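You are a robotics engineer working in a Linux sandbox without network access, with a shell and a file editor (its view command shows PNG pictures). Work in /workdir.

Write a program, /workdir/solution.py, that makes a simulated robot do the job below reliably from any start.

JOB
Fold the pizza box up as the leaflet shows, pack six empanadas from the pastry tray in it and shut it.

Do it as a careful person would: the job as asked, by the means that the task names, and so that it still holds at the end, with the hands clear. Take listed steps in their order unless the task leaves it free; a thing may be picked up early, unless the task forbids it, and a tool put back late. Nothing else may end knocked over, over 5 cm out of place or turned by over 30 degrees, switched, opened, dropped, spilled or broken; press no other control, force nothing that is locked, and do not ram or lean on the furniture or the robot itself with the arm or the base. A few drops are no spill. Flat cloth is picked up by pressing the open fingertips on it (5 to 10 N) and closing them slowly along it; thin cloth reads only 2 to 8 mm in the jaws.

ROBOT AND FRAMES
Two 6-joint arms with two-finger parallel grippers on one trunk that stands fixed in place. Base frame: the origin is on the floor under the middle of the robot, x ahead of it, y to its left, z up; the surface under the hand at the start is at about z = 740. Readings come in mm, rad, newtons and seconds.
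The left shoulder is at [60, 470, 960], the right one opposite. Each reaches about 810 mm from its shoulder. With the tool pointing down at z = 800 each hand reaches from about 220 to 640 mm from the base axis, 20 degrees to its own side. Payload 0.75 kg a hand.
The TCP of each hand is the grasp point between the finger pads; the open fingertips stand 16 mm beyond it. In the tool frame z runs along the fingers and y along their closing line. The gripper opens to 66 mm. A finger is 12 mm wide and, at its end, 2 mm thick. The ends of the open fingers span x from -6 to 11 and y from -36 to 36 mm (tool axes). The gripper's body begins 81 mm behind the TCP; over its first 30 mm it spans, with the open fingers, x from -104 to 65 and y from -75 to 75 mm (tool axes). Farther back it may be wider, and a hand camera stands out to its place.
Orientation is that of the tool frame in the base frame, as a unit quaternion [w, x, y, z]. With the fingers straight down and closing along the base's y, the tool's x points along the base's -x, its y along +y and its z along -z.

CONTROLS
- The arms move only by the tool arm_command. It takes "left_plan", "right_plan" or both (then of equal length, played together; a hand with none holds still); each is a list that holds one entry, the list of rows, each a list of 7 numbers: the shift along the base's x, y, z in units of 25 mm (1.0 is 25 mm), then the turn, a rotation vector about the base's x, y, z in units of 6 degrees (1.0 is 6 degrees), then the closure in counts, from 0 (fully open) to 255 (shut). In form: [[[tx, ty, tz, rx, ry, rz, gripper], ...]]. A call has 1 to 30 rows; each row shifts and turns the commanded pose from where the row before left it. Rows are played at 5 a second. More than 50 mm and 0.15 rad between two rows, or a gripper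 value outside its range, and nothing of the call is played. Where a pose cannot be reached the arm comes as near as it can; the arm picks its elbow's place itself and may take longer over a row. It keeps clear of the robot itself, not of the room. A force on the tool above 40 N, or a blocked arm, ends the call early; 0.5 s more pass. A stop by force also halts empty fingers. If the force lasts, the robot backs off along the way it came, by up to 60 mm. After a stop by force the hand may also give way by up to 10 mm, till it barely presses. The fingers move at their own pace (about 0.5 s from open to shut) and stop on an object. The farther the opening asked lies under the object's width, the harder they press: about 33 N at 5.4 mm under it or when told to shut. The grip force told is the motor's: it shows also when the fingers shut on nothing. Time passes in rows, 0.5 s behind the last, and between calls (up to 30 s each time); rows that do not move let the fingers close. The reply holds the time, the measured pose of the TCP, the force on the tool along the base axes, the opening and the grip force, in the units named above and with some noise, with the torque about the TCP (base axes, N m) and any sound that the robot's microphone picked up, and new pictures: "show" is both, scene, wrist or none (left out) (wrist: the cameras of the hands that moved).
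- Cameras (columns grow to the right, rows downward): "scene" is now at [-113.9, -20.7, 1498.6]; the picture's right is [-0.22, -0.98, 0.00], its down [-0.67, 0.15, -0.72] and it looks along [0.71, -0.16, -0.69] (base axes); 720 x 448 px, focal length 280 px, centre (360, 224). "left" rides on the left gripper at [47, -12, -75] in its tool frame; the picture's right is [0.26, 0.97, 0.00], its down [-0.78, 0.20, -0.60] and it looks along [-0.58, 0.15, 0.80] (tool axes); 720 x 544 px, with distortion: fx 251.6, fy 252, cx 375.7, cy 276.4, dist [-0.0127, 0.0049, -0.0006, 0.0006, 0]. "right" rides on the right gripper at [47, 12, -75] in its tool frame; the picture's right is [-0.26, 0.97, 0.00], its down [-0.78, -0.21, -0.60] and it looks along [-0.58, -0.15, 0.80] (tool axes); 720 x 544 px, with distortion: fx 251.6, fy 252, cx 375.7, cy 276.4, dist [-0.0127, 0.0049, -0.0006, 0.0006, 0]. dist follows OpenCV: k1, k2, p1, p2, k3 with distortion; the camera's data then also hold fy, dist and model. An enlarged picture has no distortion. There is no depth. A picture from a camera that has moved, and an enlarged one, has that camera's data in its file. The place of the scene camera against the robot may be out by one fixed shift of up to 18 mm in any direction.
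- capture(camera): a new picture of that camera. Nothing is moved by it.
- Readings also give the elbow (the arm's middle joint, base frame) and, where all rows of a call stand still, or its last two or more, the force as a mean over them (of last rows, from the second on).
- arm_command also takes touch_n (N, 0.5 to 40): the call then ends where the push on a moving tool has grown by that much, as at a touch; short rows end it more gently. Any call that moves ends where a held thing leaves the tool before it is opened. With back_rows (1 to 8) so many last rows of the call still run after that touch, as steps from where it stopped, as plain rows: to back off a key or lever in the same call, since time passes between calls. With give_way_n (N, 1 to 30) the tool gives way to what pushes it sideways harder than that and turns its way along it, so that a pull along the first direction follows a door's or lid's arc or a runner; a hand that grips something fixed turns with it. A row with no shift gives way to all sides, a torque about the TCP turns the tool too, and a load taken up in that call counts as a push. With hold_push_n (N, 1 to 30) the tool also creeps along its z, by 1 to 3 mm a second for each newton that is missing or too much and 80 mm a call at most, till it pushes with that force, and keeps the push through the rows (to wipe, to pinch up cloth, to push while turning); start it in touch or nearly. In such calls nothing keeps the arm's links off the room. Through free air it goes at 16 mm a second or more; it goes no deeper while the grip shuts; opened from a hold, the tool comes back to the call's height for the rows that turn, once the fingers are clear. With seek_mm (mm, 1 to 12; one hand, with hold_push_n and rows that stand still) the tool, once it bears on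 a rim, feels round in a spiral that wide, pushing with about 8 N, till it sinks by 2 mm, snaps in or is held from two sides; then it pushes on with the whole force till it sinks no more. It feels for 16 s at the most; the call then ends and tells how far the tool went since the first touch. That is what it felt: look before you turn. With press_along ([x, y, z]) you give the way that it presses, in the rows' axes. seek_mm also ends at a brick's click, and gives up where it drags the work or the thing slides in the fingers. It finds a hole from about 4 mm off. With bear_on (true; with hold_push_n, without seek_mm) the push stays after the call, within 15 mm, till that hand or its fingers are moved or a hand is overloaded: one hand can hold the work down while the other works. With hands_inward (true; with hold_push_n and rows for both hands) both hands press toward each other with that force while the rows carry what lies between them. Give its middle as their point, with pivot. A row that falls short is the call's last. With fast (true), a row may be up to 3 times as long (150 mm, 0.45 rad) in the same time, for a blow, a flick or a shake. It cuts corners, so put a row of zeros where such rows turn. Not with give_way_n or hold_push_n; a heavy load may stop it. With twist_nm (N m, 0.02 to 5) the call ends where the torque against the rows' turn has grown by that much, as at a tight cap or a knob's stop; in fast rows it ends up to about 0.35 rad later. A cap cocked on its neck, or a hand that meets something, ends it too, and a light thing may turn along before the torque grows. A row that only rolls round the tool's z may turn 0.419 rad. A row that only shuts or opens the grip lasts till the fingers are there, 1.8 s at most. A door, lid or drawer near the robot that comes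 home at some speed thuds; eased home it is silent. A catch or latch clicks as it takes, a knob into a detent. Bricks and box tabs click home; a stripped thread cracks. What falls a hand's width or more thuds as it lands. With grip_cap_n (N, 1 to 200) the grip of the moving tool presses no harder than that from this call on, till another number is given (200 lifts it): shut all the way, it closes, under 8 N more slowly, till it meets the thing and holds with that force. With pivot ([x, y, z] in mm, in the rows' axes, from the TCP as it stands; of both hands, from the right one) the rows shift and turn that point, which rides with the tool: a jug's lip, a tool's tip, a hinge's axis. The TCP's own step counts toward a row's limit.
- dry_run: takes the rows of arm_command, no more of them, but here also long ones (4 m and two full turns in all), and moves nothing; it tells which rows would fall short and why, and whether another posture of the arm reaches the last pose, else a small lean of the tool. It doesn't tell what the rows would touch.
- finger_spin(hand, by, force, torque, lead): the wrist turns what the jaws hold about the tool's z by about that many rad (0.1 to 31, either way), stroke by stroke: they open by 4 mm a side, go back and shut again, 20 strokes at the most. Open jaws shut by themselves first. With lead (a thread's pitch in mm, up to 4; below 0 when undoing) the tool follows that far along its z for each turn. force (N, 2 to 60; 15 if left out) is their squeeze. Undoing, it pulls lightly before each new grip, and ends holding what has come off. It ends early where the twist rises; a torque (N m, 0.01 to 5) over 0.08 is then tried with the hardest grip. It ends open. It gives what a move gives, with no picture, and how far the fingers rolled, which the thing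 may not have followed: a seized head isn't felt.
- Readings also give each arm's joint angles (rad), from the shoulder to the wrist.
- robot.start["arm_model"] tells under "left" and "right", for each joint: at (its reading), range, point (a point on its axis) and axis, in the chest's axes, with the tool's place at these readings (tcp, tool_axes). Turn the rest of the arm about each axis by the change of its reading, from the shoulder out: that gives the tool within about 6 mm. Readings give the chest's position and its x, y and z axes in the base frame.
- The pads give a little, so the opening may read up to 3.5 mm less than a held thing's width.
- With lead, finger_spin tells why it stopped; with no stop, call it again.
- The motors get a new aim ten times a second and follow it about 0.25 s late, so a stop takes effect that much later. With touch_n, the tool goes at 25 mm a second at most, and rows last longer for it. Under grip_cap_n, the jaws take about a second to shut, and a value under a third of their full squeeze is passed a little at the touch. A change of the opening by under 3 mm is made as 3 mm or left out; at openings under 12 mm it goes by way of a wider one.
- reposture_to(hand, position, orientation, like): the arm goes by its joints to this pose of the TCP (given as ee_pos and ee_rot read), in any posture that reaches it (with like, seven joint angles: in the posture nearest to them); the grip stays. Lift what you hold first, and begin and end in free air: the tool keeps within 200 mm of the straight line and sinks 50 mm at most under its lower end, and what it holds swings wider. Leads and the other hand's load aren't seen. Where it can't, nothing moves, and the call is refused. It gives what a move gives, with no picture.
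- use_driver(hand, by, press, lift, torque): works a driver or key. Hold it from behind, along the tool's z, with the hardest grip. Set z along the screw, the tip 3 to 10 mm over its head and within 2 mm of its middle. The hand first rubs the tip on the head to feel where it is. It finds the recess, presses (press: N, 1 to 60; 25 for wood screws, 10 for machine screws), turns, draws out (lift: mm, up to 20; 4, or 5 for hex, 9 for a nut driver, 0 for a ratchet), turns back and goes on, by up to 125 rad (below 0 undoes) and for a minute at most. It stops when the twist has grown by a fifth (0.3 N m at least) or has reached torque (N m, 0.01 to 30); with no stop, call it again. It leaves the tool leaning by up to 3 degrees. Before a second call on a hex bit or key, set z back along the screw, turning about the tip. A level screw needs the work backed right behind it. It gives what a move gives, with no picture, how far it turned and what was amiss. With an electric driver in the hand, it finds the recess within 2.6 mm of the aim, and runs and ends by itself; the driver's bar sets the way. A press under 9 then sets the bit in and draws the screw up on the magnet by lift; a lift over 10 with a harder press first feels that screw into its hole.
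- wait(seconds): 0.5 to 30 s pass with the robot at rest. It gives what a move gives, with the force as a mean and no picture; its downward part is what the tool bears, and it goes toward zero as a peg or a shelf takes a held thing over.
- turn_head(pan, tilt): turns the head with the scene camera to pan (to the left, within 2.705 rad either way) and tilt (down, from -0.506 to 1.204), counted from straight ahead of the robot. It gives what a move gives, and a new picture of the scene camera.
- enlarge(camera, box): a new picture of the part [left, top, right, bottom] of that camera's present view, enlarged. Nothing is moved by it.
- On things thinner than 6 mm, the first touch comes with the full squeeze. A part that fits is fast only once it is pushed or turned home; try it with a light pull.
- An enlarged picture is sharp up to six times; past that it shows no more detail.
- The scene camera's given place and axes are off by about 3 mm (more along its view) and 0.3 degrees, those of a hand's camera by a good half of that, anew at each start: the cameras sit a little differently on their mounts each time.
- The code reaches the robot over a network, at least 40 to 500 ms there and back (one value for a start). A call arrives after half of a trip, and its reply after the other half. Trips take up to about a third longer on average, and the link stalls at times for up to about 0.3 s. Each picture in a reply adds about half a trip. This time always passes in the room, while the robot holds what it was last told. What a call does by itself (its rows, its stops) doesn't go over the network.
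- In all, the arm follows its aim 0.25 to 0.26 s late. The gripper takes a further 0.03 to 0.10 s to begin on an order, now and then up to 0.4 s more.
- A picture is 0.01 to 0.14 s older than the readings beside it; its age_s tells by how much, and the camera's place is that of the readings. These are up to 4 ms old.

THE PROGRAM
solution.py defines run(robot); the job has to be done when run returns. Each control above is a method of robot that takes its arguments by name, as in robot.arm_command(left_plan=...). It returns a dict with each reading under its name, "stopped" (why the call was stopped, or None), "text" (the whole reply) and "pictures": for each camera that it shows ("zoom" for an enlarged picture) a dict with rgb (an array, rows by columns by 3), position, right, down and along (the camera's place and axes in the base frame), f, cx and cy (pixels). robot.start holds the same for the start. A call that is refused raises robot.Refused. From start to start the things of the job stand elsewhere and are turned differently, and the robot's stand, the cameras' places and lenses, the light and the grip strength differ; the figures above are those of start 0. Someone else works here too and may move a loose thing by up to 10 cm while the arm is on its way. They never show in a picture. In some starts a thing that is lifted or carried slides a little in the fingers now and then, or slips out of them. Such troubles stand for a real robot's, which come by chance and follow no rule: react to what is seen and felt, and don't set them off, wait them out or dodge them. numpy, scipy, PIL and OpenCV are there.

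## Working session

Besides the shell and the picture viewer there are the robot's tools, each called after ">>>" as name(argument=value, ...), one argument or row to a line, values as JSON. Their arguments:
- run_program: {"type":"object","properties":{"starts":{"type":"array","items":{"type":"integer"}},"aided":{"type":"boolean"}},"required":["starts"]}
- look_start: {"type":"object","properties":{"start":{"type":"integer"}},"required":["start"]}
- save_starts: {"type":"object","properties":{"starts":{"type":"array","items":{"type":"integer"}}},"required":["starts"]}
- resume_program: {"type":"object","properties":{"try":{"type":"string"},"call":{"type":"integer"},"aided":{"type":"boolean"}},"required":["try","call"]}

Start 0 reads:
time_s: 0.0
left_ee_pos: [365.1, 203.3, 980.8]
left_ee_rot: [-0.005, 0.0, 1.0, 0.004]
left_force: [-0.2, -0.5, 0.1]
left_ft_torque: [0.03, -0.01, 0.01]
left_finger_gap: 65.9
left_finger_force: 0.0
left_joint angles: [0.717, 0.188, 0.0, 1.593, 0.0, 1.374, 0.716]
left_elbow: [146.1, 395.0, 1244.1]
right_ee_pos: [272.8, -98.0, 1066.8]
right_ee_rot: [-0.003, -0.001, 1.0, -0.006]
right_force: [-0.3, 0.5, 0.7]
right_ft_torque: [-0.03, 0.0, -0.03]
right_finger_gap: 65.9
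right_finger_force: 0.2
right_joint angles: [1.051, 0.253, 0.0, 1.213, 0.0, 1.689, 1.049]
right_elbow: [125.9, -355.0, 1235.0]
chest position: [0.1, -0.1, 960.1]
chest axes: [[1.0, 0.0, 0.0], [0.0, 1.0, 0.0], [0.0, 0.0, 1.0]]
head pan, tilt: [-0.218, 0.763]
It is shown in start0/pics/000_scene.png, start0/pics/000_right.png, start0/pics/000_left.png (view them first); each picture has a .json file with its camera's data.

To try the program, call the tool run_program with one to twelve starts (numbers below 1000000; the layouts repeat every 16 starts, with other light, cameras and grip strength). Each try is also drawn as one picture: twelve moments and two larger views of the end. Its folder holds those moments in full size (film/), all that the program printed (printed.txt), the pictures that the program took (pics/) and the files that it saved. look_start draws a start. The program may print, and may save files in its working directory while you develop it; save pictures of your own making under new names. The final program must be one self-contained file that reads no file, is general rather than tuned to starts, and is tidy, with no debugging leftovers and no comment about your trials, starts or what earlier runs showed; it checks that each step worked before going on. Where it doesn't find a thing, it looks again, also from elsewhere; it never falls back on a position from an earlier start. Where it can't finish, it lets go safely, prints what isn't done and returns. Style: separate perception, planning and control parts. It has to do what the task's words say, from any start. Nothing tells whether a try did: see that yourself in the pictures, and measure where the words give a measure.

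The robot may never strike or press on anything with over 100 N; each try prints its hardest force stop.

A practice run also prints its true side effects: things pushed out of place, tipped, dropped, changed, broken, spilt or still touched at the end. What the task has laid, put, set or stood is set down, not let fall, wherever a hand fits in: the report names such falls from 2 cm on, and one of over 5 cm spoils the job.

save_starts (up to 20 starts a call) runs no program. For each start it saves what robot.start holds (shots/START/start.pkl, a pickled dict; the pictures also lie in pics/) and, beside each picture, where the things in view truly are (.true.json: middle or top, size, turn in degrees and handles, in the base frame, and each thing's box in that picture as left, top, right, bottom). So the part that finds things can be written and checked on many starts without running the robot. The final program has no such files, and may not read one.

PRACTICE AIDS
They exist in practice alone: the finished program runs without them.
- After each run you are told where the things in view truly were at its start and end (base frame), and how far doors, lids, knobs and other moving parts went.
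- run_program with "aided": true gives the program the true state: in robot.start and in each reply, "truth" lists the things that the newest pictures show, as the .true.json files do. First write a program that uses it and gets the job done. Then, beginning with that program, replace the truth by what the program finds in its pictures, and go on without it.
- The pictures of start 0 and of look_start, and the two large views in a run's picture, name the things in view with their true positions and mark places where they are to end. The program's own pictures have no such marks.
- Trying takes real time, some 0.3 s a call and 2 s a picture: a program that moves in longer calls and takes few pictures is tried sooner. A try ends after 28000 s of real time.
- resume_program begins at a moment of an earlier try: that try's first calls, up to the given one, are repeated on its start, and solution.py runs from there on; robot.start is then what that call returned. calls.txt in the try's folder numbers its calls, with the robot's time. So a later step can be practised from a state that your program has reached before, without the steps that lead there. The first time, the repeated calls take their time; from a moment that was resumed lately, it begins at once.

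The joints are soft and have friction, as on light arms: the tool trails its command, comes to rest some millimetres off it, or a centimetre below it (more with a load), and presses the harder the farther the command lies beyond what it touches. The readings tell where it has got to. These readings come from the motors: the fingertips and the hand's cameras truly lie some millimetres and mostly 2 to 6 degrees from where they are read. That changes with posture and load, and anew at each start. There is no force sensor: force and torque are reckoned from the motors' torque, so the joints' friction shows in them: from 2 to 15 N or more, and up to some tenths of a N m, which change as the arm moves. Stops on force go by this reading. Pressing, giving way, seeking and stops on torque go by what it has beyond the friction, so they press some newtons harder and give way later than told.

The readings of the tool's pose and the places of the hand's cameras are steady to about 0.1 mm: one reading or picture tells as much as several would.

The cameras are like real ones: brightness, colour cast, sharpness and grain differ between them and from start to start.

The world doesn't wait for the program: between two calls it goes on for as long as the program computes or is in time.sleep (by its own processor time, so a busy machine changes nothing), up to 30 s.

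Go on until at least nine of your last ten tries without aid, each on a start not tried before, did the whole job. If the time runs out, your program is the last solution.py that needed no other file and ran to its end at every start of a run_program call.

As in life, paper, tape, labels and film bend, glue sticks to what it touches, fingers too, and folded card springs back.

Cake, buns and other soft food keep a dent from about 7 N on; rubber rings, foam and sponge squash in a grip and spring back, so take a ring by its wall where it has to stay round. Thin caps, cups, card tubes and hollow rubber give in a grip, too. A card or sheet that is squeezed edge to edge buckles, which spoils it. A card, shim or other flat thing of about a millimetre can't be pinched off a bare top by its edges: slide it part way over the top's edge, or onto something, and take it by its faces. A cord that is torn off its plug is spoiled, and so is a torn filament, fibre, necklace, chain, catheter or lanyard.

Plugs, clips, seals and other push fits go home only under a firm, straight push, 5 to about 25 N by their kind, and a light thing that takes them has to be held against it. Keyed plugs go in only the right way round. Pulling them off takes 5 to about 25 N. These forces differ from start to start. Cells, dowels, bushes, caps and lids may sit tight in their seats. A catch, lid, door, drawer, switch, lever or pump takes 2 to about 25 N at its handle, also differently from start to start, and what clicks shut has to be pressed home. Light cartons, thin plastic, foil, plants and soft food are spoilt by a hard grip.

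```bash
cd /workdir; ls -laR . | head -50; cat start0/pics/*.json; nproc; free -g; python3 -c "import numpy, scipy, cv2, PIL, sys; print(sys.version, numpy.__version__, scipy.__version__, cv2.__version__)"
```

```text
.:
total 16
drwxr-xr-x  4 agent agent 4096 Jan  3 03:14 .
drwxr-xr-x 22 root  root  4096 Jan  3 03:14 ..
drwxr-xr-x  2 agent agent 4096 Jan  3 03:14 pics
drwxr-xr-x  3 agent agent 4096 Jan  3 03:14 start0

./pics:
total 8
drwxr-xr-x 2 agent agent 4096 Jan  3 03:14 .
drwxr-xr-x 4 agent agent 4096 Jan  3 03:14 ..

./start0:
total 12
drwxr-xr-x 3 agent agent 4096 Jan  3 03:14 .
drwxr-xr-x 4 agent agent 4096 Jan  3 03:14 ..
drwxr-xr-x 2 agent agent 4096 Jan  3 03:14 pics

./start0/pics:
total 1436
drwxr-xr-x 2 agent agent   4096 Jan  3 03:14 .
drwxr-xr-x 3 agent agent   4096 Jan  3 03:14 ..
-rw-r--r-- 1 agent agent    275 Jan  1  1970 000_left.json
-rw-r--r-- 1 agent agent 491705 Jan  1  1970 000_left.png
-rw-r--r-- 1 agent agent    277 Jan  1  1970 000_right.json
-rw-r--r-- 1 agent agent 459803 Jan  1  1970 000_right.png
-rw-r--r-- 1 agent agent    198 Jan  1  1970 000_scene.json
-rw-r--r-- 1 agent agent 488741 Jan  1  1970 000_scene.png
{"position": [319.1, 189.8, 1056.5], "right": [-0.2551, 0.9668, 0.0099], "down": [0.7815, 0.2001, 0.5911], "along": [0.5695, 0.1586, -0.8066], "f": 251.6, "cx": 375.7, "cy": 276.4, "fy": 252.0, "dist": [-0.0127, 0.0049, -0.0006, 0.0006, 0], "model": "radial", "age_s": 0.025}{"position": [227.1, -85.1, 1143.0], "right": [0.2549, 0.9668, -0.0137], "down": [0.7796, -0.1972, 0.5943], "along": [0.5719, -0.1622, -0.8041], "f": 251.6, "cx": 375.7, "cy": 276.4, "fy": 252.0, "dist": [-0.0127, 0.0049, -0.0006, 0.0006, 0], "model": "radial", "age_s": 0.015}{"position": [-113.9, -20.7, 1498.6], "right": [-0.2169, -0.9762, 0.0], "down": [-0.6739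, 0.1497, -0.7235], "along": [0.7063, -0.1569, -0.6903], "f": 279.5, "cx": 360.0, "cy": 224.0, "age_s": 0.031}2
               total        used        free      shared  buff/cache   available
Mem:               3           0           3           0           0           3
Swap:              0           0           0
3.13.15 (main, Aug  5 2026, 12:25:43) [GCC 15.3.0] 2.3.5 1.16.1 4.12.0
```

View /workdir/start0/pics/000_scene.png

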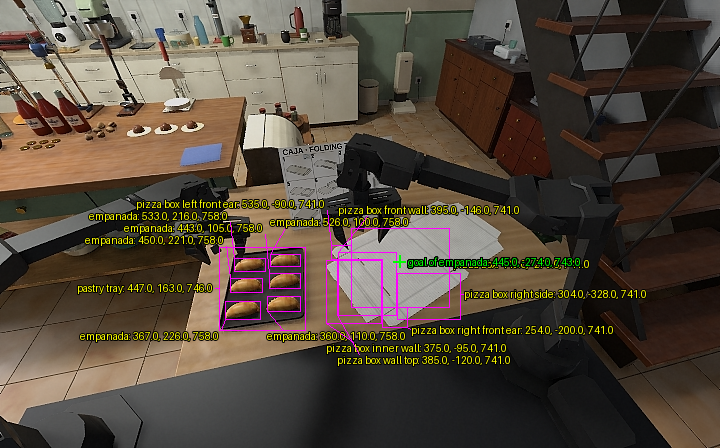

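View /workdir/start0/pics/000_right.png

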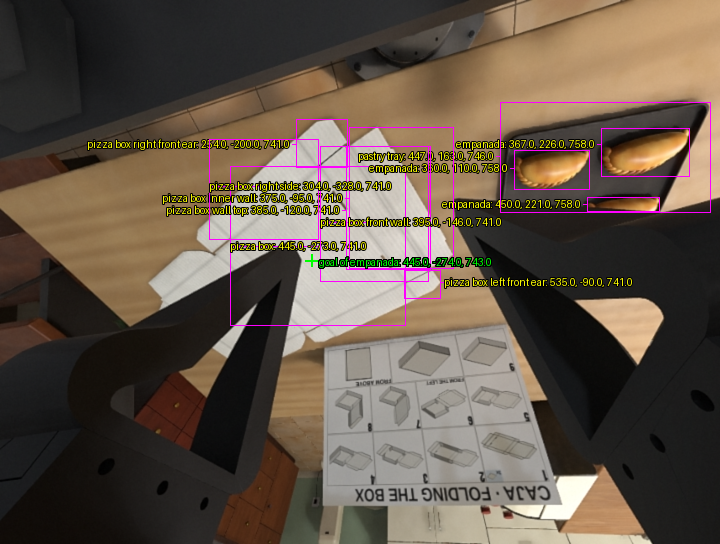

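View /workdir/start0/pics/000_left.png

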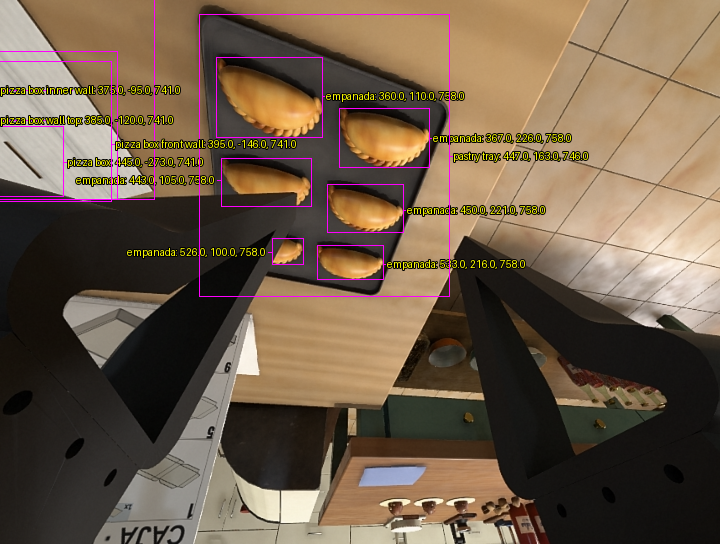

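>>> save_starts(
  starts=[0,1,2,3,4,5,6,7,8,9,10,11,12,13,14,15],
)

```text
shots/0: start.pkl, pics/000_scene.true.json, pics/000_right.true.json, pics/000_left.true.json
shots/1: start.pkl, pics/000_scene.true.json, pics/000_right.true.json, pics/000_left.true.json
shots/2: start.pkl, pics/000_scene.true.json, pics/000_right.true.json, pics/000_left.true.json
shots/3: start.pkl, pics/000_scene.true.json, pics/000_right.true.json, pics/000_left.true.json
shots/4: start.pkl, pics/000_scene.true.json, pics/000_right.true.json, pics/000_left.true.json
shots/5: start.pkl, pics/000_scene.true.json, pics/000_right.true.json, pics/000_left.true.json
shots/6: start.pkl, pics/000_scene.true.json, pics/000_right.true.json, pics/000_left.true.json
shots/7: start.pkl, pics/000_scene.true.json, pics/000_right.true.json, pics/000_left.true.json
shots/8: start.pkl, pics/000_scene.true.json, pics/000_right.true.json, pics/000_left.true.json
shots/9: start.pkl, pics/000_scene.true.json, pics/000_right.true.json, pics/000_left.true.json
shots/10: start.pkl, pics/000_scene.true.json, pics/000_right.true.json, pics/000_left.true.json
shots/11: start.pkl, pics/000_scene.true.json, pics/000_right.true.json, pics/000_left.true.json
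shots/12: start.pkl, pics/000_scene.true.json, pics/000_right.true.json, pics/000_left.true.json
shots/13: start.pkl, pics/000_scene.true.json, pics/000_right.true.json, pics/000_left.true.json
shots/14: start.pkl, pics/000_scene.true.json, pics/000_right.true.json, pics/000_left.true.json
shots/15: start.pkl, pics/000_scene.true.json, pics/000_right.true.json, pics/000_left.true.json
```

```bash
cd /workdir; ls -R shots | head -30; ls pics | head
```

```text
shots:
0
1
10
11
12
13
14
15
2
3
4
5
6
7
8
9

shots/0:
pics
start.pkl

shots/0/pics:
000_left.json
000_left.png
000_left.true.json
000_right.json
000_right.png
000_right.true.json
000_scene.json
```

```bash
cd /workdir; python3 -c "
import pickle, json
s=pickle.load(open('shots/0/start.pkl','rb'))
for k,v in s.items():
    if k=='pictures':
        for kk,vv in v.items(): print(kk,{a:(b.shape if hasattr(b,'shape') and a=='rgb' else b) for a,b in vv.items()})
    else: print(k,repr(v))
"
cat shots/0/pics/000_scene.true.json; echo; cat shots/0/pics/000_right.true.json
```

```text
stopped None
text 'time_s: 0.0\nleft_ee_pos: [365.1, 203.3, 980.8]\nleft_ee_rot: [-0.005, 0.0, 1.0, 0.004]\nleft_force: [-0.2, -0.5, 0.1]\nleft_ft_torque: [0.03, -0.01, 0.01]\nleft_finger_gap: 65.9\nleft_finger_force: 0.0\nleft_joint angles: [0.717, 0.188, 0.0, 1.593, 0.0, 1.374, 0.716]\nleft_elbow: [146.1, 395.0, 1244.1]\nright_ee_pos: [272.8, -98.0, 1066.8]\nright_ee_rot: [-0.003, -0.001, 1.0, -0.006]\nright_force: [-0.3, 0.5, 0.7]\nright_ft_torque: [-0.03, 0.0, -0.03]\nright_finger_gap: 65.9\nright_finger_force: 0.2\nright_joint angles: [1.051, 0.253, 0.0, 1.213, 0.0, 1.689, 1.049]\nright_elbow: [125.9, -355.0, 1235.0]\nchest position: [0.1, -0.1, 960.1]\nchest axes: [[1.0, 0.0, 0.0], [0.0, 1.0, 0.0], [0.0, 0.0, 1.0]]\nhead pan, tilt: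 [-0.218, 0.763]'
time_s 0.0
left_ee_pos [365.1, 203.3, 980.8]
left_ee_rot [-0.005, 0.0, 1.0, 0.004]
left_force [-0.2, -0.5, 0.1]
left_ft_torque [0.03, -0.01, 0.01]
left_finger_gap 65.9
left_finger_force 0.0
left_joint angles [0.717, 0.188, 0.0, 1.593, 0.0, 1.374, 0.716]
left_elbow [146.1, 395.0, 1244.1]
right_ee_pos [272.8, -98.0, 1066.8]
right_ee_rot [-0.003, -0.001, 1.0, -0.006]
right_force [-0.3, 0.5, 0.7]
right_ft_torque [-0.03, 0.0, -0.03]
right_finger_gap 65.9
right_finger_force 0.2
right_joint angles [1.051, 0.253, 0.0, 1.213, 0.0, 1.689, 1.049]
right_elbow [125.9, -355.0, 1235.0]
chest position [0.1, -0.1, 960.1]
chest axes [[1.0, 0.0, 0.0], [0.0, 1.0, 0.0], [0.0, 0.0, 1.0]]
head pan, tilt [-0.218, 0.763]
scene {'position': array([-113.9,  -20.7, 1498.6]), 'right': array([-0.2169, -0.9762,  0.    ]), 'down': array([-0.6739,  0.1497, -0.7235]), 'along': array([ 0.7063, -0.1569, -0.6903]), 'f': 279.5, 'cx': 360.0, 'cy': 224.0, 'age_s': 0.031, 'rgb': (448, 720, 3)}
right {'position': array([ 227.1,  -85.1, 1143. ]), 'right': array([ 0.2549,  0.9668, -0.0137]), 'down': array([ 0.7796, -0.1972,  0.5943]), 'along': array([ 0.5719, -0.1622, -0.8041]), 'f': 251.6, 'cx': 375.7, 'cy': 276.4, 'fy': 252.0, 'dist': array([-0.0127,  0.0049, -0.0006,  0.0006,  0.    ]), 'model': 'radial', 'age_s': 0.015, 'rgb': (544, 720, 3)}
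left {'position': array([ 319.1,  189.8, 1056.5]), 'right': array([-0.2551,  0.9668,  0.0099]), 'down': array([0.7815, 0.2001, 0.5911]), 'along': array([ 0.5695,  0.1586, -0.8066]), 'f': 251.6, 'cx': 375.7, 'cy': 276.4, 'fy': 252.0, 'dist': array([-0.0127,  0.0049, -0.0006,  0.0006,  0.    ]), 'model': 'radial', 'age_s': 0.025, 'rgb': (544, 720, 3)}
arm_model {'left': {'at': [0.71803, 0.18797, 0.00017, 1.59436, 0.00035, 1.3727, 0.71646], 'range': [[-3.05433, 3.05433], [-1.81514, 1.22173], [0.0, 0.0], [0.03491, 3.10669], [-3.05433, 3.05433], [-1.8326, 2.19911], [-3.05433, 3.05433]], 'point': [[60.0, 470.0, -48.0], [60.0, 470.0, 0.0], [60.0, 470.0, 0.0], [146.3, 394.6, 283.6], [293.6, 266.0, 241.6], [367.2, 201.7, 220.6], [366.1, 202.6, 115.9]], 'axis': [[0.0, 0.0, -1.0], [0.6579, 0.7531, 0.0], [0.0, 0.0, 0.0], [0.6579, 0.7531, 0.0], [-0.7363, 0.6432, 0.21], [0.6578, 0.7532, -0.0003], [0.0104, -0.0086, 0.9999]], 'slides': [False, False, False, False, False, False, False], 'tcp': [365.2, 203.4, 20.9], 'tool_axes': [[-1.0, 0.0007, 0.0096], [0.0008, 1.0, 0.0086], [-0.0096, 0.0086, -0.9999]]}, 'right': {'at': [1.05069, 0.25395, 0.0, 1.21248, 0.00052, 1.68913, 1.04859], 'range': [[-3.05433, 3.05433], [-1.81514, 1.22173], [0.0, 0.0], [0.03491, 3.10669], [-3.05433, 3.05433], [-1.8326, 2.19911], [-3.05433, 3.05433]], 'point': [[60.0, -470.0, -48.1], [60.0, -470.0, 0.0], [60.0, -470.0, 0.0], [126.1, -354.6, 275.4], [225.0, -182.0, 296.3], [274.4, -95.7, 306.7], [273.6, -96.9, 202.0]], 'axis': [[0.0, 0.0, 1.0], [-0.8677, 0.497, 0.0], [0.0, 0.0, 0.0], [-0.8677, 0.497, 0.0], [0.4943, 0.863, 0.1043], [-0.8678, 0.497, 0.0005], [-0.0072, -0.0117, -0.9999]], 'slides': [False, False, False, False, False, False, False], 'tcp': [273.0, -98.0, 107.0], 'tool_axes': [[-1.0, -0.0012, 0.0065], [-0.0013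, 0.9999, -0.0117], [-0.0065, -0.0117, -0.9999]]}}
{"time_s": 0.0, "things": [{"name": "pizza box", "centre": [445.0, -273.0, 741.0], "size": [253.0, 223.0, 3.0], "yaw": -159.0, "tilt": 0, "foot_top_z": [740.0, 743.0], "box": [351, 228, 449, 307]}, {"name": "empanada", "centre": [450.0, 221.0, 758.0], "size": [95.0, 47.0, 29.0], "yaw": -95.0, "tilt": 0, "foot_top_z": [744.0, 773.0], "box": [230, 278, 262, 292]}, {"name": "pizza box inside", "top": [445.0, -274.0, 743.0], "size": [226.0, 186.0], "yaw": -159.0}, {"name": "empanada", "centre": [360.0, 110.0, 758.0], "size": [95.0, 47.0, 29.0], "yaw": -96.0, "tilt": 0, "foot_top_z": [744.0, 773.0], "box": [267, 296, 300, 311]}, {"name": "empanada", "centre": [443.0, 105.0, 758.0], "size": [95.0, 47.0, 28.0], "yaw": -90.0, "tilt": 0, "foot_top_z": [744.0, 772.0], "box": [269, 273, 300, 288]}, {"name": "empanada", "centre": [367.0, 226.0, 758.0], "size": [95.0, 47.0, 29.0], "yaw": -89.0, "tilt": 0, "foot_top_z": [744.0, 773.0], "box": [225, 301, 260, 319]}, {"name": "empanada", "centre": [526.0, 100.0, 758.0], "size": [95.0, 47.0, 29.0], "yaw": -97.0, "tilt": 0, "foot_top_z": [744.0, 773.0], "box": [270, 254, 300, 266]}, {"name": "empanada", "centre": [533.0, 216.0, 758.0], "size": [95.0, 47.0, 29.0], "yaw": -91.0, "tilt": 0, "foot_top_z": [744.0, 773.0], "box": [234, 258, 265, 271]}, {"name": "pastry tray", "centre": [447.0, 163.0, 746.0], "size": [235.0, 270.0, 12.0], "yaw": -93.0, "tilt": 0, "foot_top_z": [740.0, 752.0], "box": [219, 247, 305, 330]}, {"name": "pizza box right front ear", "centre": [254.0, -200.0, 741.0], "handles": [[250.0, -177.0, 741.0]], "moves": "turns", "axis": [0.93, 0.37, 0.0], "pivot": [264.0, -228.0, 741.0], "now": 0.0, "shut_open": [90.0, 0.0], "box": [382, 307, 407, 327]}, {"name": "pizza box inner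 wall", "centre": [375.0, -95.0, 741.0], "handles": [[369.0, -80.0, 741.0]], "moves": "turns", "axis": [0.93, 0.37, 0.0], "pivot": [384.0, -117.0, 741.0], "now": 0.0, "shut_open": [90.0, 0.0], "box": [326, 260, 381, 323]}, {"name": "pizza box wall top", "centre": [385.0, -120.0, 741.0], "moves": "turns", "axis": [0.93, 0.37, 0.0], "pivot": [386.0, -123.0, 741.0], "now": -0.0, "shut_open": [90.0, 0.0], "box": [337, 259, 382, 315]}, {"name": "pizza box front wall", "centre": [395.0, -146.0, 741.0], "moves": "turns", "axis": [0.93, 0.37, 0.0], "pivot": [404.0, -169.0, 741.0], "now": -0.0, "shut_open": [90.0, 0.0], "box": [338, 252, 396, 315]}, {"name": "pizza box right side", "centre": [304.0, -328.0, 741.0], "moves": "turns", "axis": [-0.37, 0.93, 0.0], "pivot": [327.0, -319.0, 741.0], "now": 0.0, "shut_open": [90.0, 0.0], "box": [397, 273, 460, 319]}, {"name": "pizza box left front ear", "centre": [535.0, -90.0, 741.0], "handles": [[518.0, -72.0, 741.0]], "moves": "turns", "axis": [0.93, 0.37, 0.0], "pivot": [547.0, -117.0, 741.0], "now": 0.0, "shut_open": [90.0, 0.0], "box": [331, 245, 351, 259]}]}
{"time_s": 0.0, "things": [{"name": "pizza box", "centre": [445.0, -273.0, 741.0], "size": [253.0, 223.0, 3.0], "yaw": -159.0, "tilt": 0, "foot_top_z": [740.0, 743.0], "box": [230, 166, 405, 325]}, {"name": "empanada", "centre": [450.0, 221.0, 758.0], "size": [95.0, 47.0, 29.0], "yaw": -95.0, "tilt": 0, "foot_top_z": [744.0, 773.0], "box": [587, 197, 659, 211]}, {"name": "pizza box inside", "top": [445.0, -274.0, 743.0], "size": [226.0, 186.0], "yaw": -159.0}, {"name": "empanada", "centre": [360.0, 110.0, 758.0], "size": [95.0, 47.0, 29.0], "yaw": -96.0, "tilt": 0, "foot_top_z": [744.0, 773.0], "box": [514, 150, 589, 189]}, {"name": "empanada", "centre": [443.0, 105.0, 758.0],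 "size": [95.0, 47.0, 28.0], "yaw": -90.0, "tilt": 0, "foot_top_z": [744.0, 772.0]}, {"name": "empanada", "centre": [367.0, 226.0, 758.0], "size": [95.0, 47.0, 29.0], "yaw": -89.0, "tilt": 0, "foot_top_z": [744.0, 773.0], "box": [601, 128, 689, 176]}, {"name": "empanada", "centre": [526.0, 100.0, 758.0], "size": [95.0, 47.0, 29.0], "yaw": -97.0, "tilt": 0, "foot_top_z": [744.0, 773.0]}, {"name": "empanada", "centre": [533.0, 216.0, 758.0], "size": [95.0, 47.0, 29.0], "yaw": -91.0, "tilt": 0, "foot_top_z": [744.0, 773.0]}, {"name": "pastry tray", "centre": [447.0, 163.0, 746.0], "size": [235.0, 270.0, 12.0], "yaw": -93.0, "tilt": 0, "foot_top_z": [740.0, 752.0], "box": [500, 102, 710, 212]}, {"name": "pizza box right front ear", "centre": [254.0, -200.0, 741.0], "handles": [[250.0, -177.0, 741.0]], "moves": "turns", "axis": [0.93, 0.37, 0.0], "pivot": [264.0, -228.0, 741.0], "now": 0.0, "shut_open": [90.0, 0.0], "box": [296, 119, 347, 167]}, {"name": "pizza box inner wall", "centre": [375.0, -95.0, 741.0], "handles": [[369.0, -80.0, 741.0]], "moves": "turns", "axis": [0.93, 0.37, 0.0], "pivot": [384.0, -117.0, 741.0], "now": 0.0, "shut_open": [90.0, 0.0], "box": [349, 127, 453, 268]}, {"name": "pizza box wall top", "centre": [385.0, -120.0, 741.0], "moves": "turns", "axis": [0.93, 0.37, 0.0], "pivot": [386.0, -123.0, 741.0], "now": -0.0, "shut_open": [90.0, 0.0], "box": [346, 146, 430, 269]}, {"name": "pizza box front wall", "centre": [395.0, -146.0, 741.0], "moves": "turns", "axis": [0.93, 0.37, 0.0], "pivot": [404.0, -169.0, 741.0], "now": -0.0, "shut_open": [90.0, 0.0], "box": [320, 146, 428, 281]}, {"name": "pizza box right side", "centre": [304.0, -328.0, 741.0], "moves": "turns", "axis": [-0.37, 0.93, 0.0], "pivot": [327.0, -319.0, 741.0], "now": 0.0, "shut_open": [90.0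, 0.0], "box": [209, 139, 318, 239]}, {"name": "pizza box left front ear", "centre": [535.0, -90.0, 741.0], "handles": [[518.0, -72.0, 741.0]], "moves": "turns", "axis": [0.93, 0.37, 0.0], "pivot": [547.0, -117.0, 741.0], "now": 0.0, "shut_open": [90.0, 0.0], "box": [404, 270, 440, 298]}]}
```

```bash
cd /workdir; mkdir -p v; python3 -c "
from PIL import Image, ImageDraw
for part in range(2):
    W=Image.new('RGB',(720*2,448*4//1))
    for i in range(8):
        s=part*8+i
        im=Image.open(f'shots/{s}/pics/000_scene.png').convert('RGB')
        ImageDraw.Draw(im).text((5,5),str(s),fill=(255,255,0))
        W.paste(im,((i%2)*720,(i//2)*448))
    W.save(f'v/scenes{part}.png')
"
```

```text
(no output)
```

View /workdir/v/scenes0.png

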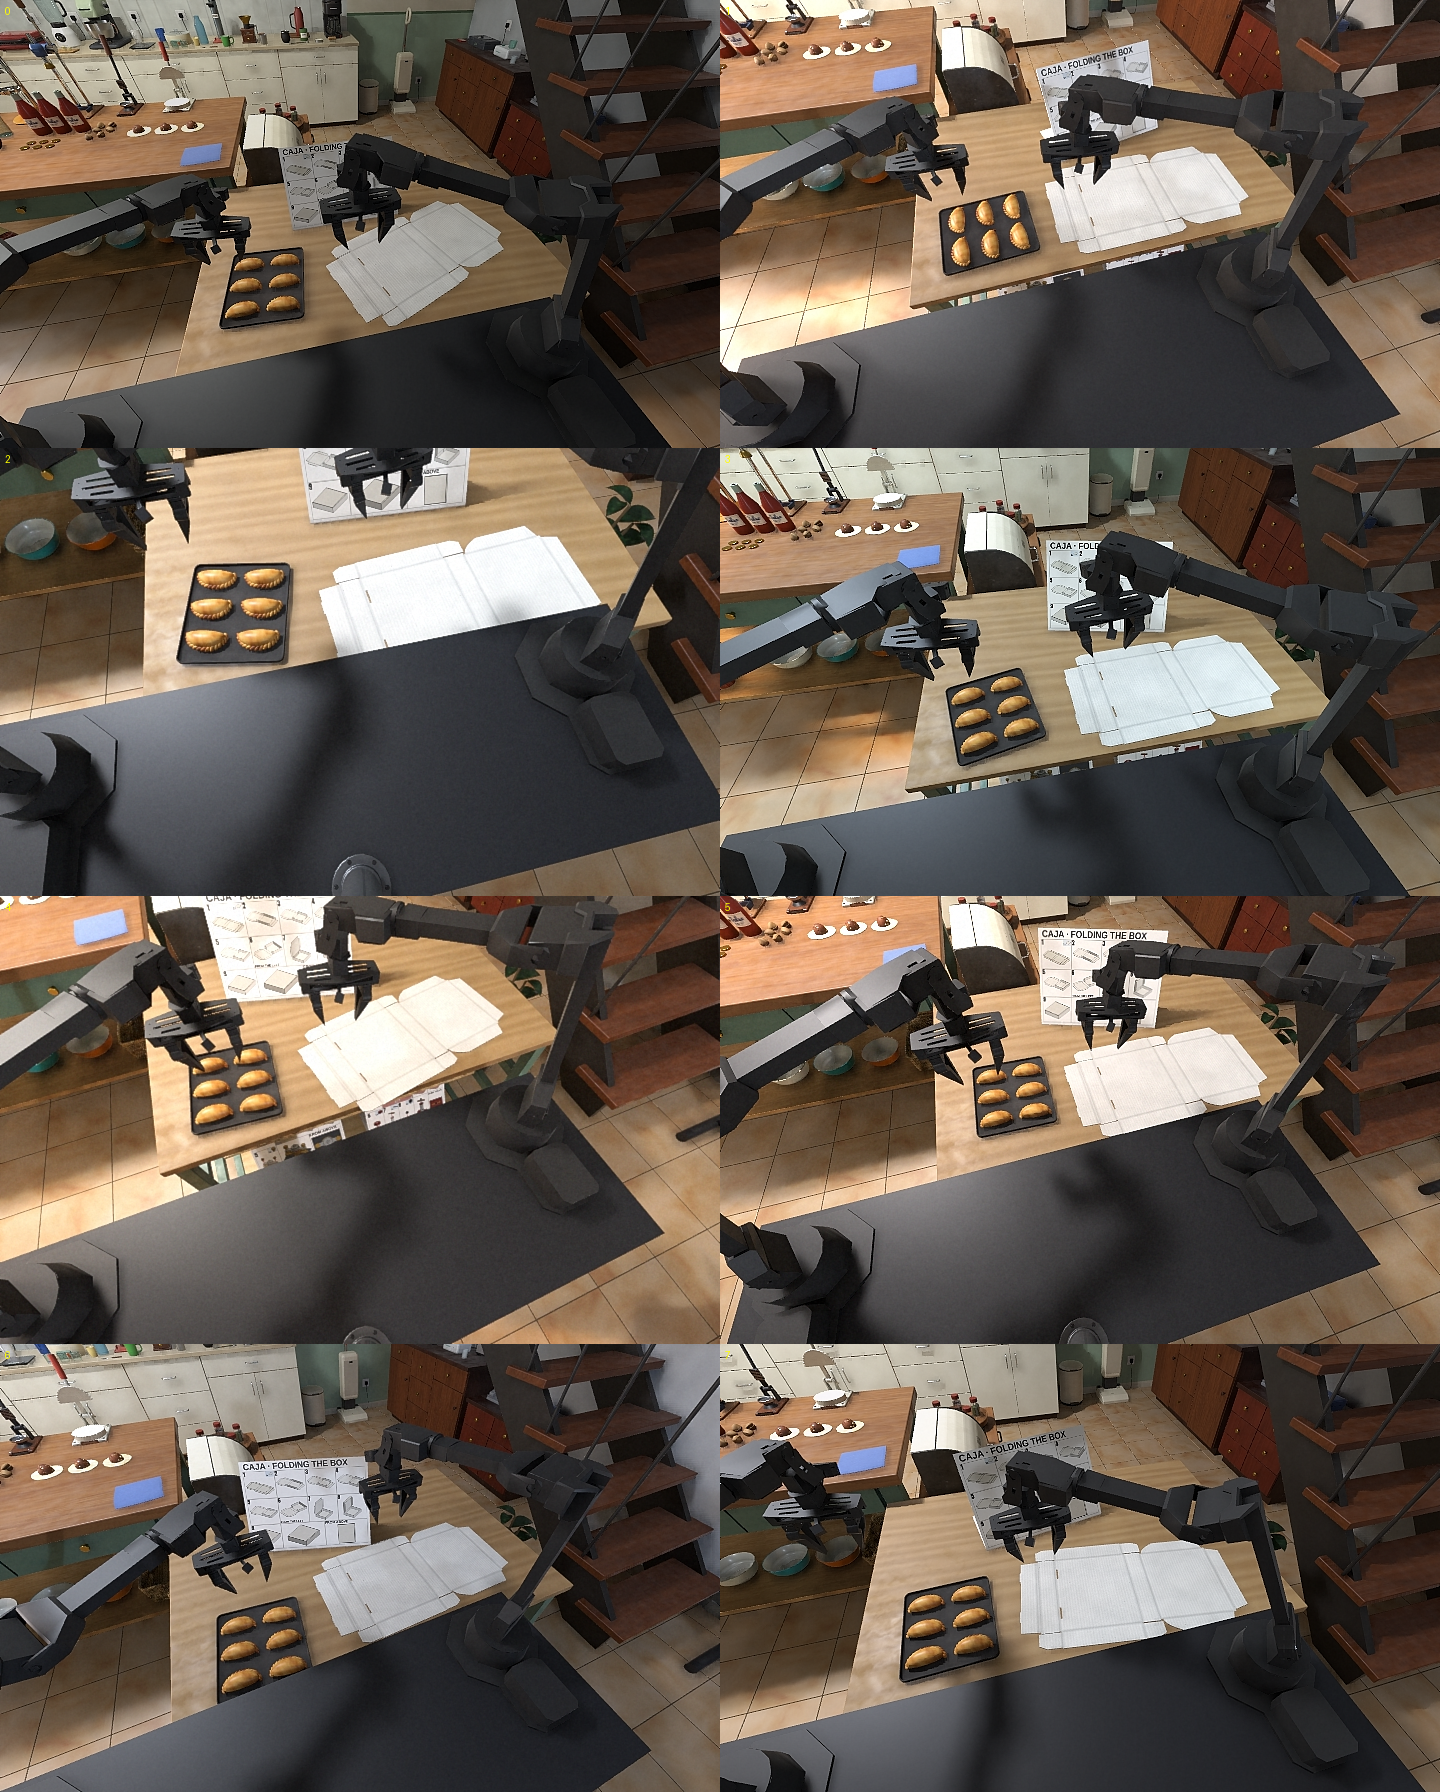

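View /workdir/v/scenes1.png

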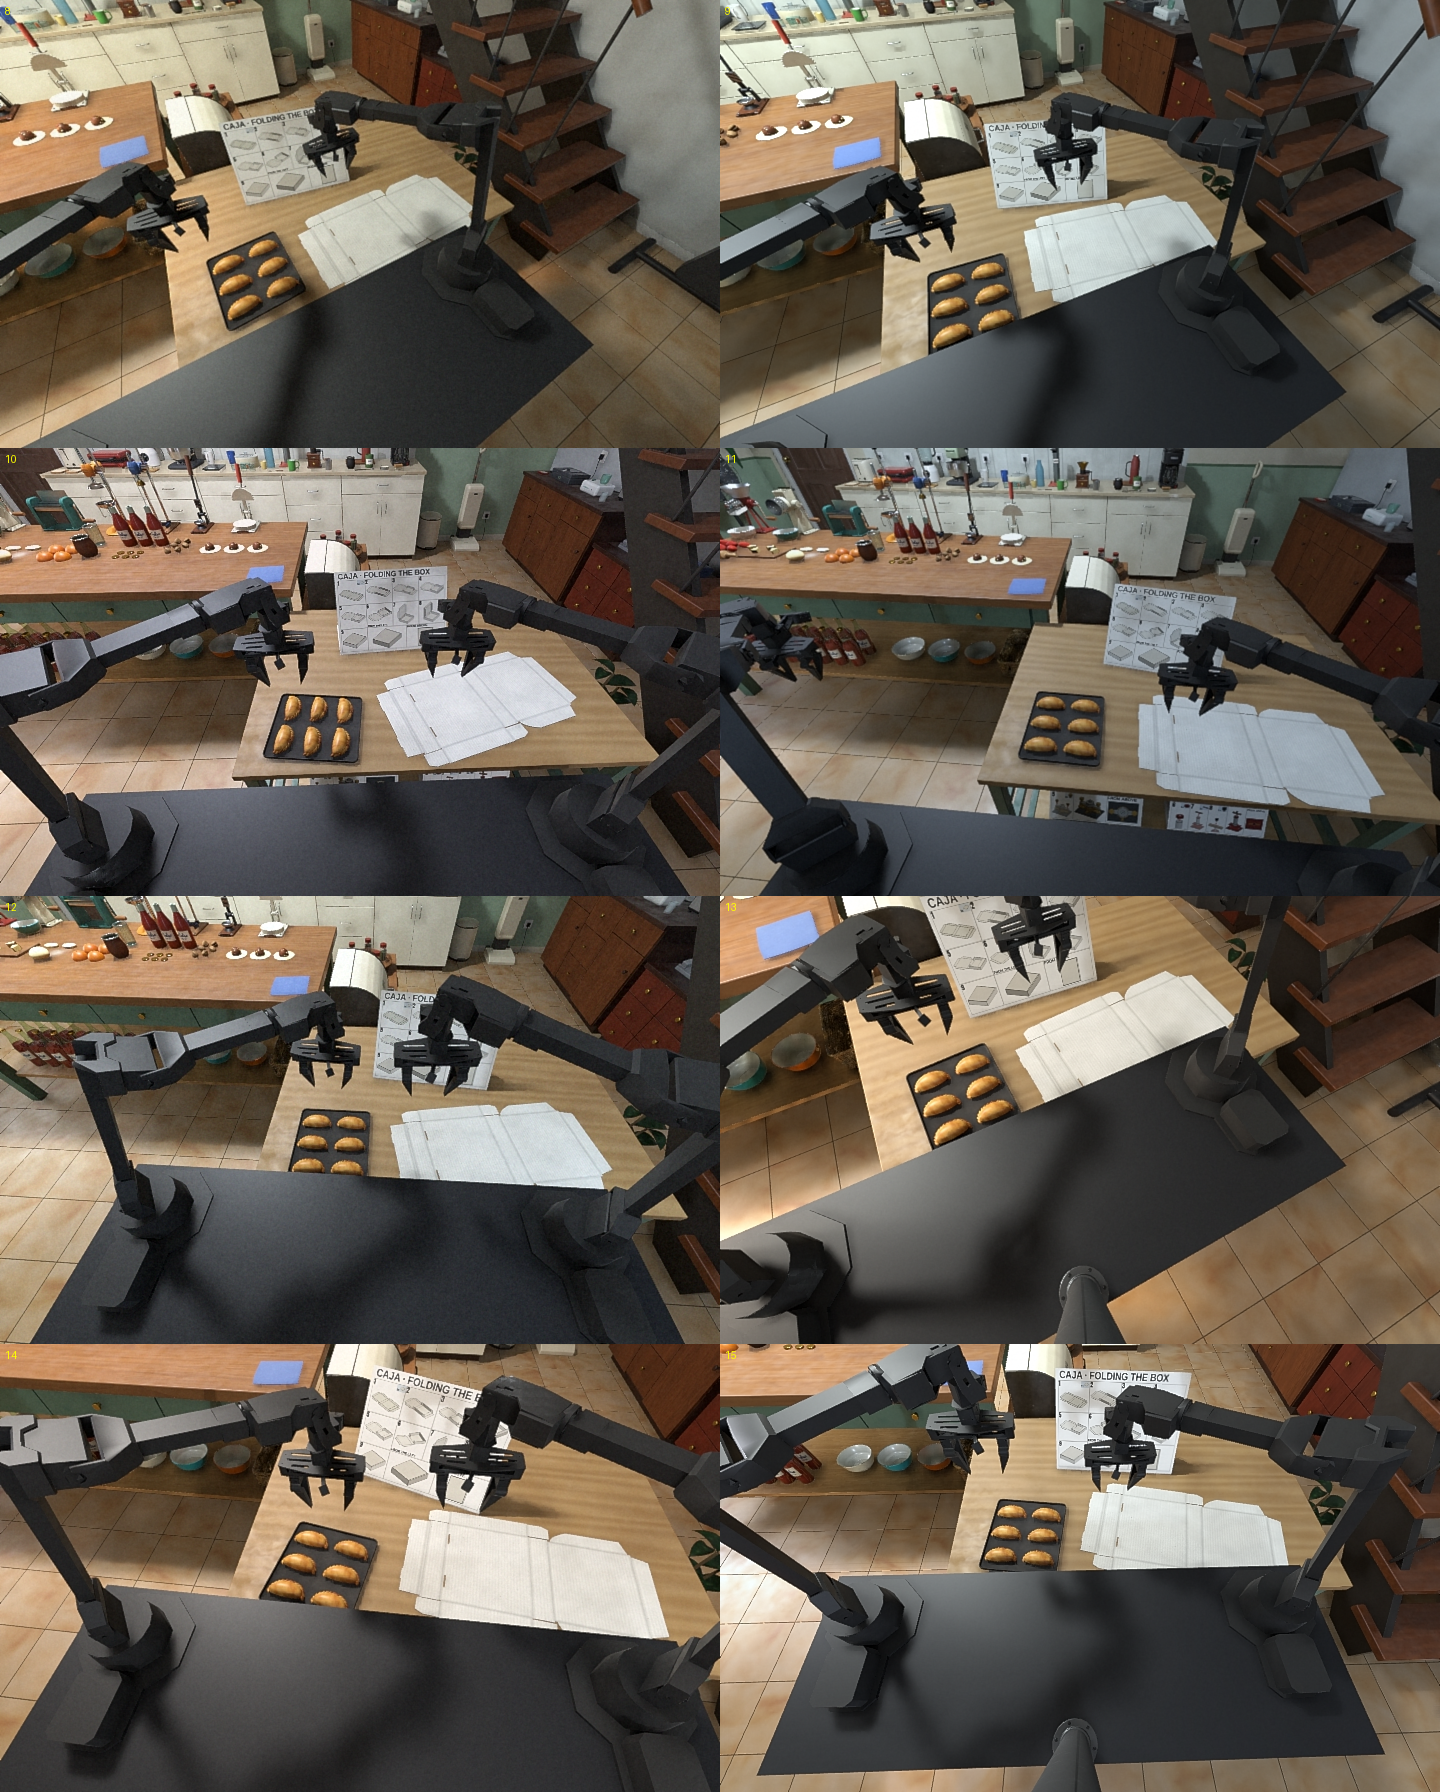

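```bash
cd /workdir; python3 -c "
import json,pickle
for s in range(16):
    T={}
    for c in ['scene','left','right']:
        for t in json.load(open(f'shots/{s}/pics/000_{c}.true.json'))['things']:
            T.setdefault(t['name'],t)
    st=pickle.load(open(f'shots/{s}/start.pkl','rb'))
    b=T['pizza box'];tr=T['pastry tray'];e=T['empanada']
    print(s,b['centre'],b['size'],b['yaw'],'|',tr['centre'],tr['size'],tr['yaw'],'|',e['size'],e['yaw'], T['pizza box inside']['size'], st['scene']['position'], st['scene']['f'], st['chest position'])
print(sorted(T))
"
cat > solution.py <<'E'
import numpy as np
from PIL import Image
def run(robot):
    import json
    print(json.dumps(robot.start.get('truth'),default=str))
    print([m for m in dir(robot) if not m.startswith('_')])
    r=robot.arm_command(right_plan=[[[0,-1,0,0,0,0,0]]*12],left_plan=[[[0,0.5,0,0,0,0,0]]*12],show='both')
    print(r['text'])
    print(r.keys())
    r=robot.enlarge(camera='scene',box=[270,130,400,235])
    print(r['text'])
    r=robot.enlarge(camera='scene',box=[275,150,335,195])
    r=robot.enlarge(camera='scene',box=[330,145,390,190])
    r=robot.enlarge(camera='scene',box=[280,180,340,228])
    r=robot.enlarge(camera='scene',box=[330,175,390,222])
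    r=robot.enlarge(camera='scene',box=[310,190,520,335])
    print({k:v for k,v in r['pictures']['zoom'].items() if k!='rgb'}, r['pictures']['zoom']['rgb'].shape)
E
```

```text
Traceback (most recent call last):
  File "<string>", line 10, in <module>
    print(s,b['centre'],b['size'],b['yaw'],'|',tr['centre'],tr['size'],tr['yaw'],'|',e['size'],e['yaw'], T['pizza box inside']['size'], st['scene']['position'], st['scene']['f'], st['chest position'])
                                                                                                                                        ~~^^^^^^^^^
KeyError: 'scene'
```

>>> run_program(
  starts=[0],
  aided=true,
)

```text
start 0: the program ran to its end; ended at 4 s after 7 calls; force stops 0; side effects: none; picture: runs/002_start0/film.png
truly, at the start (base frame, mm): pizza box middle [445.0, -273.0, 741.0], turned -159.0 degrees; empanada middle [450.0, 221.0, 758.0], turned -95.0 degrees; pizza box inside top [445.0, -274.0, 743.0], turned -159.0 degrees; empanada middle [360.0, 110.0, 758.0], turned -96.0 degrees; empanada middle [443.0, 105.0, 758.0], turned -90.0 degrees; empanada middle [367.0, 226.0, 758.0], turned -89.0 degrees; empanada middle [526.0, 100.0, 758.0], turned -97.0 degrees; empanada middle [533.0, 216.0, 758.0], turned -91.0 degrees; pastry tray middle [447.0, 163.0, 746.0], turned -93.0 degrees; pizza box right front ear middle [254.0, -200.0, 741.0], turned to 0.0 degrees (shut 90.0, open 0.0); pizza box inner wall middle [375.0, -95.0, 741.0], turned to 0.0 degrees (shut 90.0, open 0.0); pizza box wall top middle [385.0, -120.0, 741.0], turned to -0.0 degrees (shut 90.0, open 0.0); pizza box front wall middle [395.0, -146.0, 741.0], turned to -0.0 degrees (shut 90.0, open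 0.0); pizza box right side middle [304.0, -328.0, 741.0], turned to 0.0 degrees (shut 90.0, open 0.0); pizza box left front ear middle [535.0, -90.0, 741.0], turned to 0.0 degrees (shut 90.0, open 0.0)
truly, at the end (base frame, mm): pizza box middle [445.0, -273.0, 741.0], turned -159.0 degrees; empanada middle [450.0, 221.0, 758.0], turned -95.0 degrees; pizza box inside top [445.0, -274.0, 743.0], turned -159.0 degrees; empanada middle [360.0, 110.0, 758.0], turned -96.0 degrees; empanada middle [443.0, 105.0, 758.0], turned -90.0 degrees; empanada middle [367.0, 226.0, 758.0], turned -89.0 degrees; empanada middle [526.0, 100.0, 758.0], turned -97.0 degrees; empanada middle [533.0, 216.0, 758.0], turned -91.0 degrees; pastry tray middle [447.0, 163.0, 746.0], turned -93.0 degrees; pizza box right side middle [304.0, -328.0, 741.0], turned to 0.0 degrees (shut 90.0, open 0.0); pizza box right back ear middle [354.0, -454.0, 741.0], turned to 0.0 degrees (shut 90.0, open 0.0); pizza box right front ear middle [254.0, -200.0, 741.0], turned to 0.0 degrees (shut 90.0, open 0.0); pizza box back wall middle [495.0, -400.0, 741.0], turned to -0.0 degrees (shut 90.0, open 0.0); pizza box right lid wing middle [412.0, -577.0, 741.0], turned to 0.0 degrees (shut 90.0, open 0.0); pizza box front wall middle [395.0, -146.0, 741.0], turned to -0.0 degrees (shut 90.0, open 0.0); pizza box lid middle [542.0, -522.0, 741.0], turned to 0.0 degrees (shut 90.0, open 0.0)
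truly, parts that move: pizza box right front ear turns from 90 (shut) to 0 (open) degrees: 0 at the start, 0 to 0 on the way, 0 at the end; pizza box inner wall turns from 90 (shut) to 0 (open) degrees: 0 at the start, 0 to 0 on the way, 0 at the end; pizza box wall top turns from 90 (shut) to 0 (open) degrees: -0 at the start, -0 to -0 on the way, -0 at the end; pizza box front wall turns from 90 (shut) to 0 (open) degrees: -0 at the start, -0 to -0 on the way, -0 at the end; pizza box right side turns from 90 (shut) to 0 (open) degrees: 0 at the start, 0 to 0 on the way, 0 at the end; pizza box left front ear turns from 90 (shut) to 0 (open) degrees: 0 at the start, 0 to 0 on the way, 0 at the end; pizza box right back ear turns from 90 (shut) to 0 (open) degrees: 0 at the start, 0 to 0 on the way, 0 at the end; pizza box back wall turns from 90 (shut) to 0 (open) degrees: -0 at the start, -0 to -0 on the way, -0 at the end
, -117.0, 741.0], "now": 0.0, "shut_open": [90.0, 0.0]}, {"name": "pizza box wall top", "centre": [385.0, -120.0, 741.0], "moves": "turns", "axis": [0.93, 0.37, 0.0], "pivot": [386.0, -123.0, 741.0], "now": -0.0, "shut_open": [90.0, 0.0]}, {"name": "pizza box front wall", "centre": [395.0, -146.0, 741.0], "moves": "turns", "axis": [0.93, 0.37, 0.0], "pivot": [404.0, -169.0, 741.0], "now": -0.0, "shut_open": [90.0, 0.0]}, {"name": "pizza box right side", "centre": [304.0, -328.0, 741.0], "moves": "turns", "axis": [-0.37, 0.93, 0.0], "pivot": [327.0, -319.0, 741.0], "now": 0.0, "shut_open": [90.0, 0.0]}, {"name": "pizza box left front ear", "centre": [535.0, -90.0, 741.0], "handles": [[518.0, -72.0, 741.0]], "moves": "turns", "axis": [0.93, 0.37, 0.0], "pivot": [547.0, -117.0, 741.0], "now": 0.0, "shut_open": [90.0, 0.0]}]
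['Refused', 'start']
time_s: 3.0
left_ee_pos: [366.1, 350.4, 978.9]
left_ee_rot: [-0.013, 0.001, 1.0, 0.004]
left_force: [5.1, -2.2, 0.3]
left_ft_torque: [0.01, 0.06, 0.01]
left_finger_gap: 65.9
left_finger_force: 0.0
left_joint angles: [0.37, -0.044, 0.0, 1.897, 0.002, 1.316, 0.368]
left_elbow: [103.2, 453.0, 1262.0]
right_ee_pos: [275.3, -396.0, 1070.9]
right_ee_rot: [-0.004, -0.001, 1.0, -0.002]
right_force: [4.2, 1.8, 1.9]
right_ft_torque: [0.08, -0.15, -0.02]
right_finger_gap: 65.9
right_finger_force: 0.1
right_joint angles: [0.332, -0.428, 0.0, 1.955, 0.0, 1.623, 0.33]
right_elbow: [-6.0, -493.0, 1258.0]
left joints allow a turn about the tool's z of: [3.316, -2.618]
right joints allow a turn about the tool's z of: [2.618, -3.316]
chest position: [0.1, -0.1, 960.1]
chest axes: [[1.0, 0.0, 0.0], [0.0, 1.0, 0.0], [0.0, 0.0, 1.0]]
head pan, tilt: [-0.218, 0.763]
dict_keys(['stopped', 'text', 'time_s', 'left_ee_pos', 'left_ee_rot', 'left_force', 'left_ft_torque', 'left_finger_gap', 'left_finger_force', 'left_joint angles', 'left_elbow', 'right_ee_pos', 'right_ee_rot', 'right_force', 'right_ft_torque', 'right_finger_gap', 'right_finger_force', 'right_joint angles', 'right_elbow', "left joints allow a turn about the tool's z of", "right joints allow a turn about the tool's z of", 'chest position', 'chest axes', 'head pan, tilt', 'truth', 'pictures'])
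4.27 times; it has an f, cx and cy of its own
{'position': array([-113.9,  -20.7, 1498.6]), 'right': array([-0.2169, -0.9762,  0.    ]), 'down': array([-0.6739,  0.1497, -0.7235]), 'along': array([ 0.7063, -0.1569, -0.6903]), 'f': 863.4, 'cx': 190.1, 'cy': 105.0, 'age_s': 0.013} (448, 720, 3)
```

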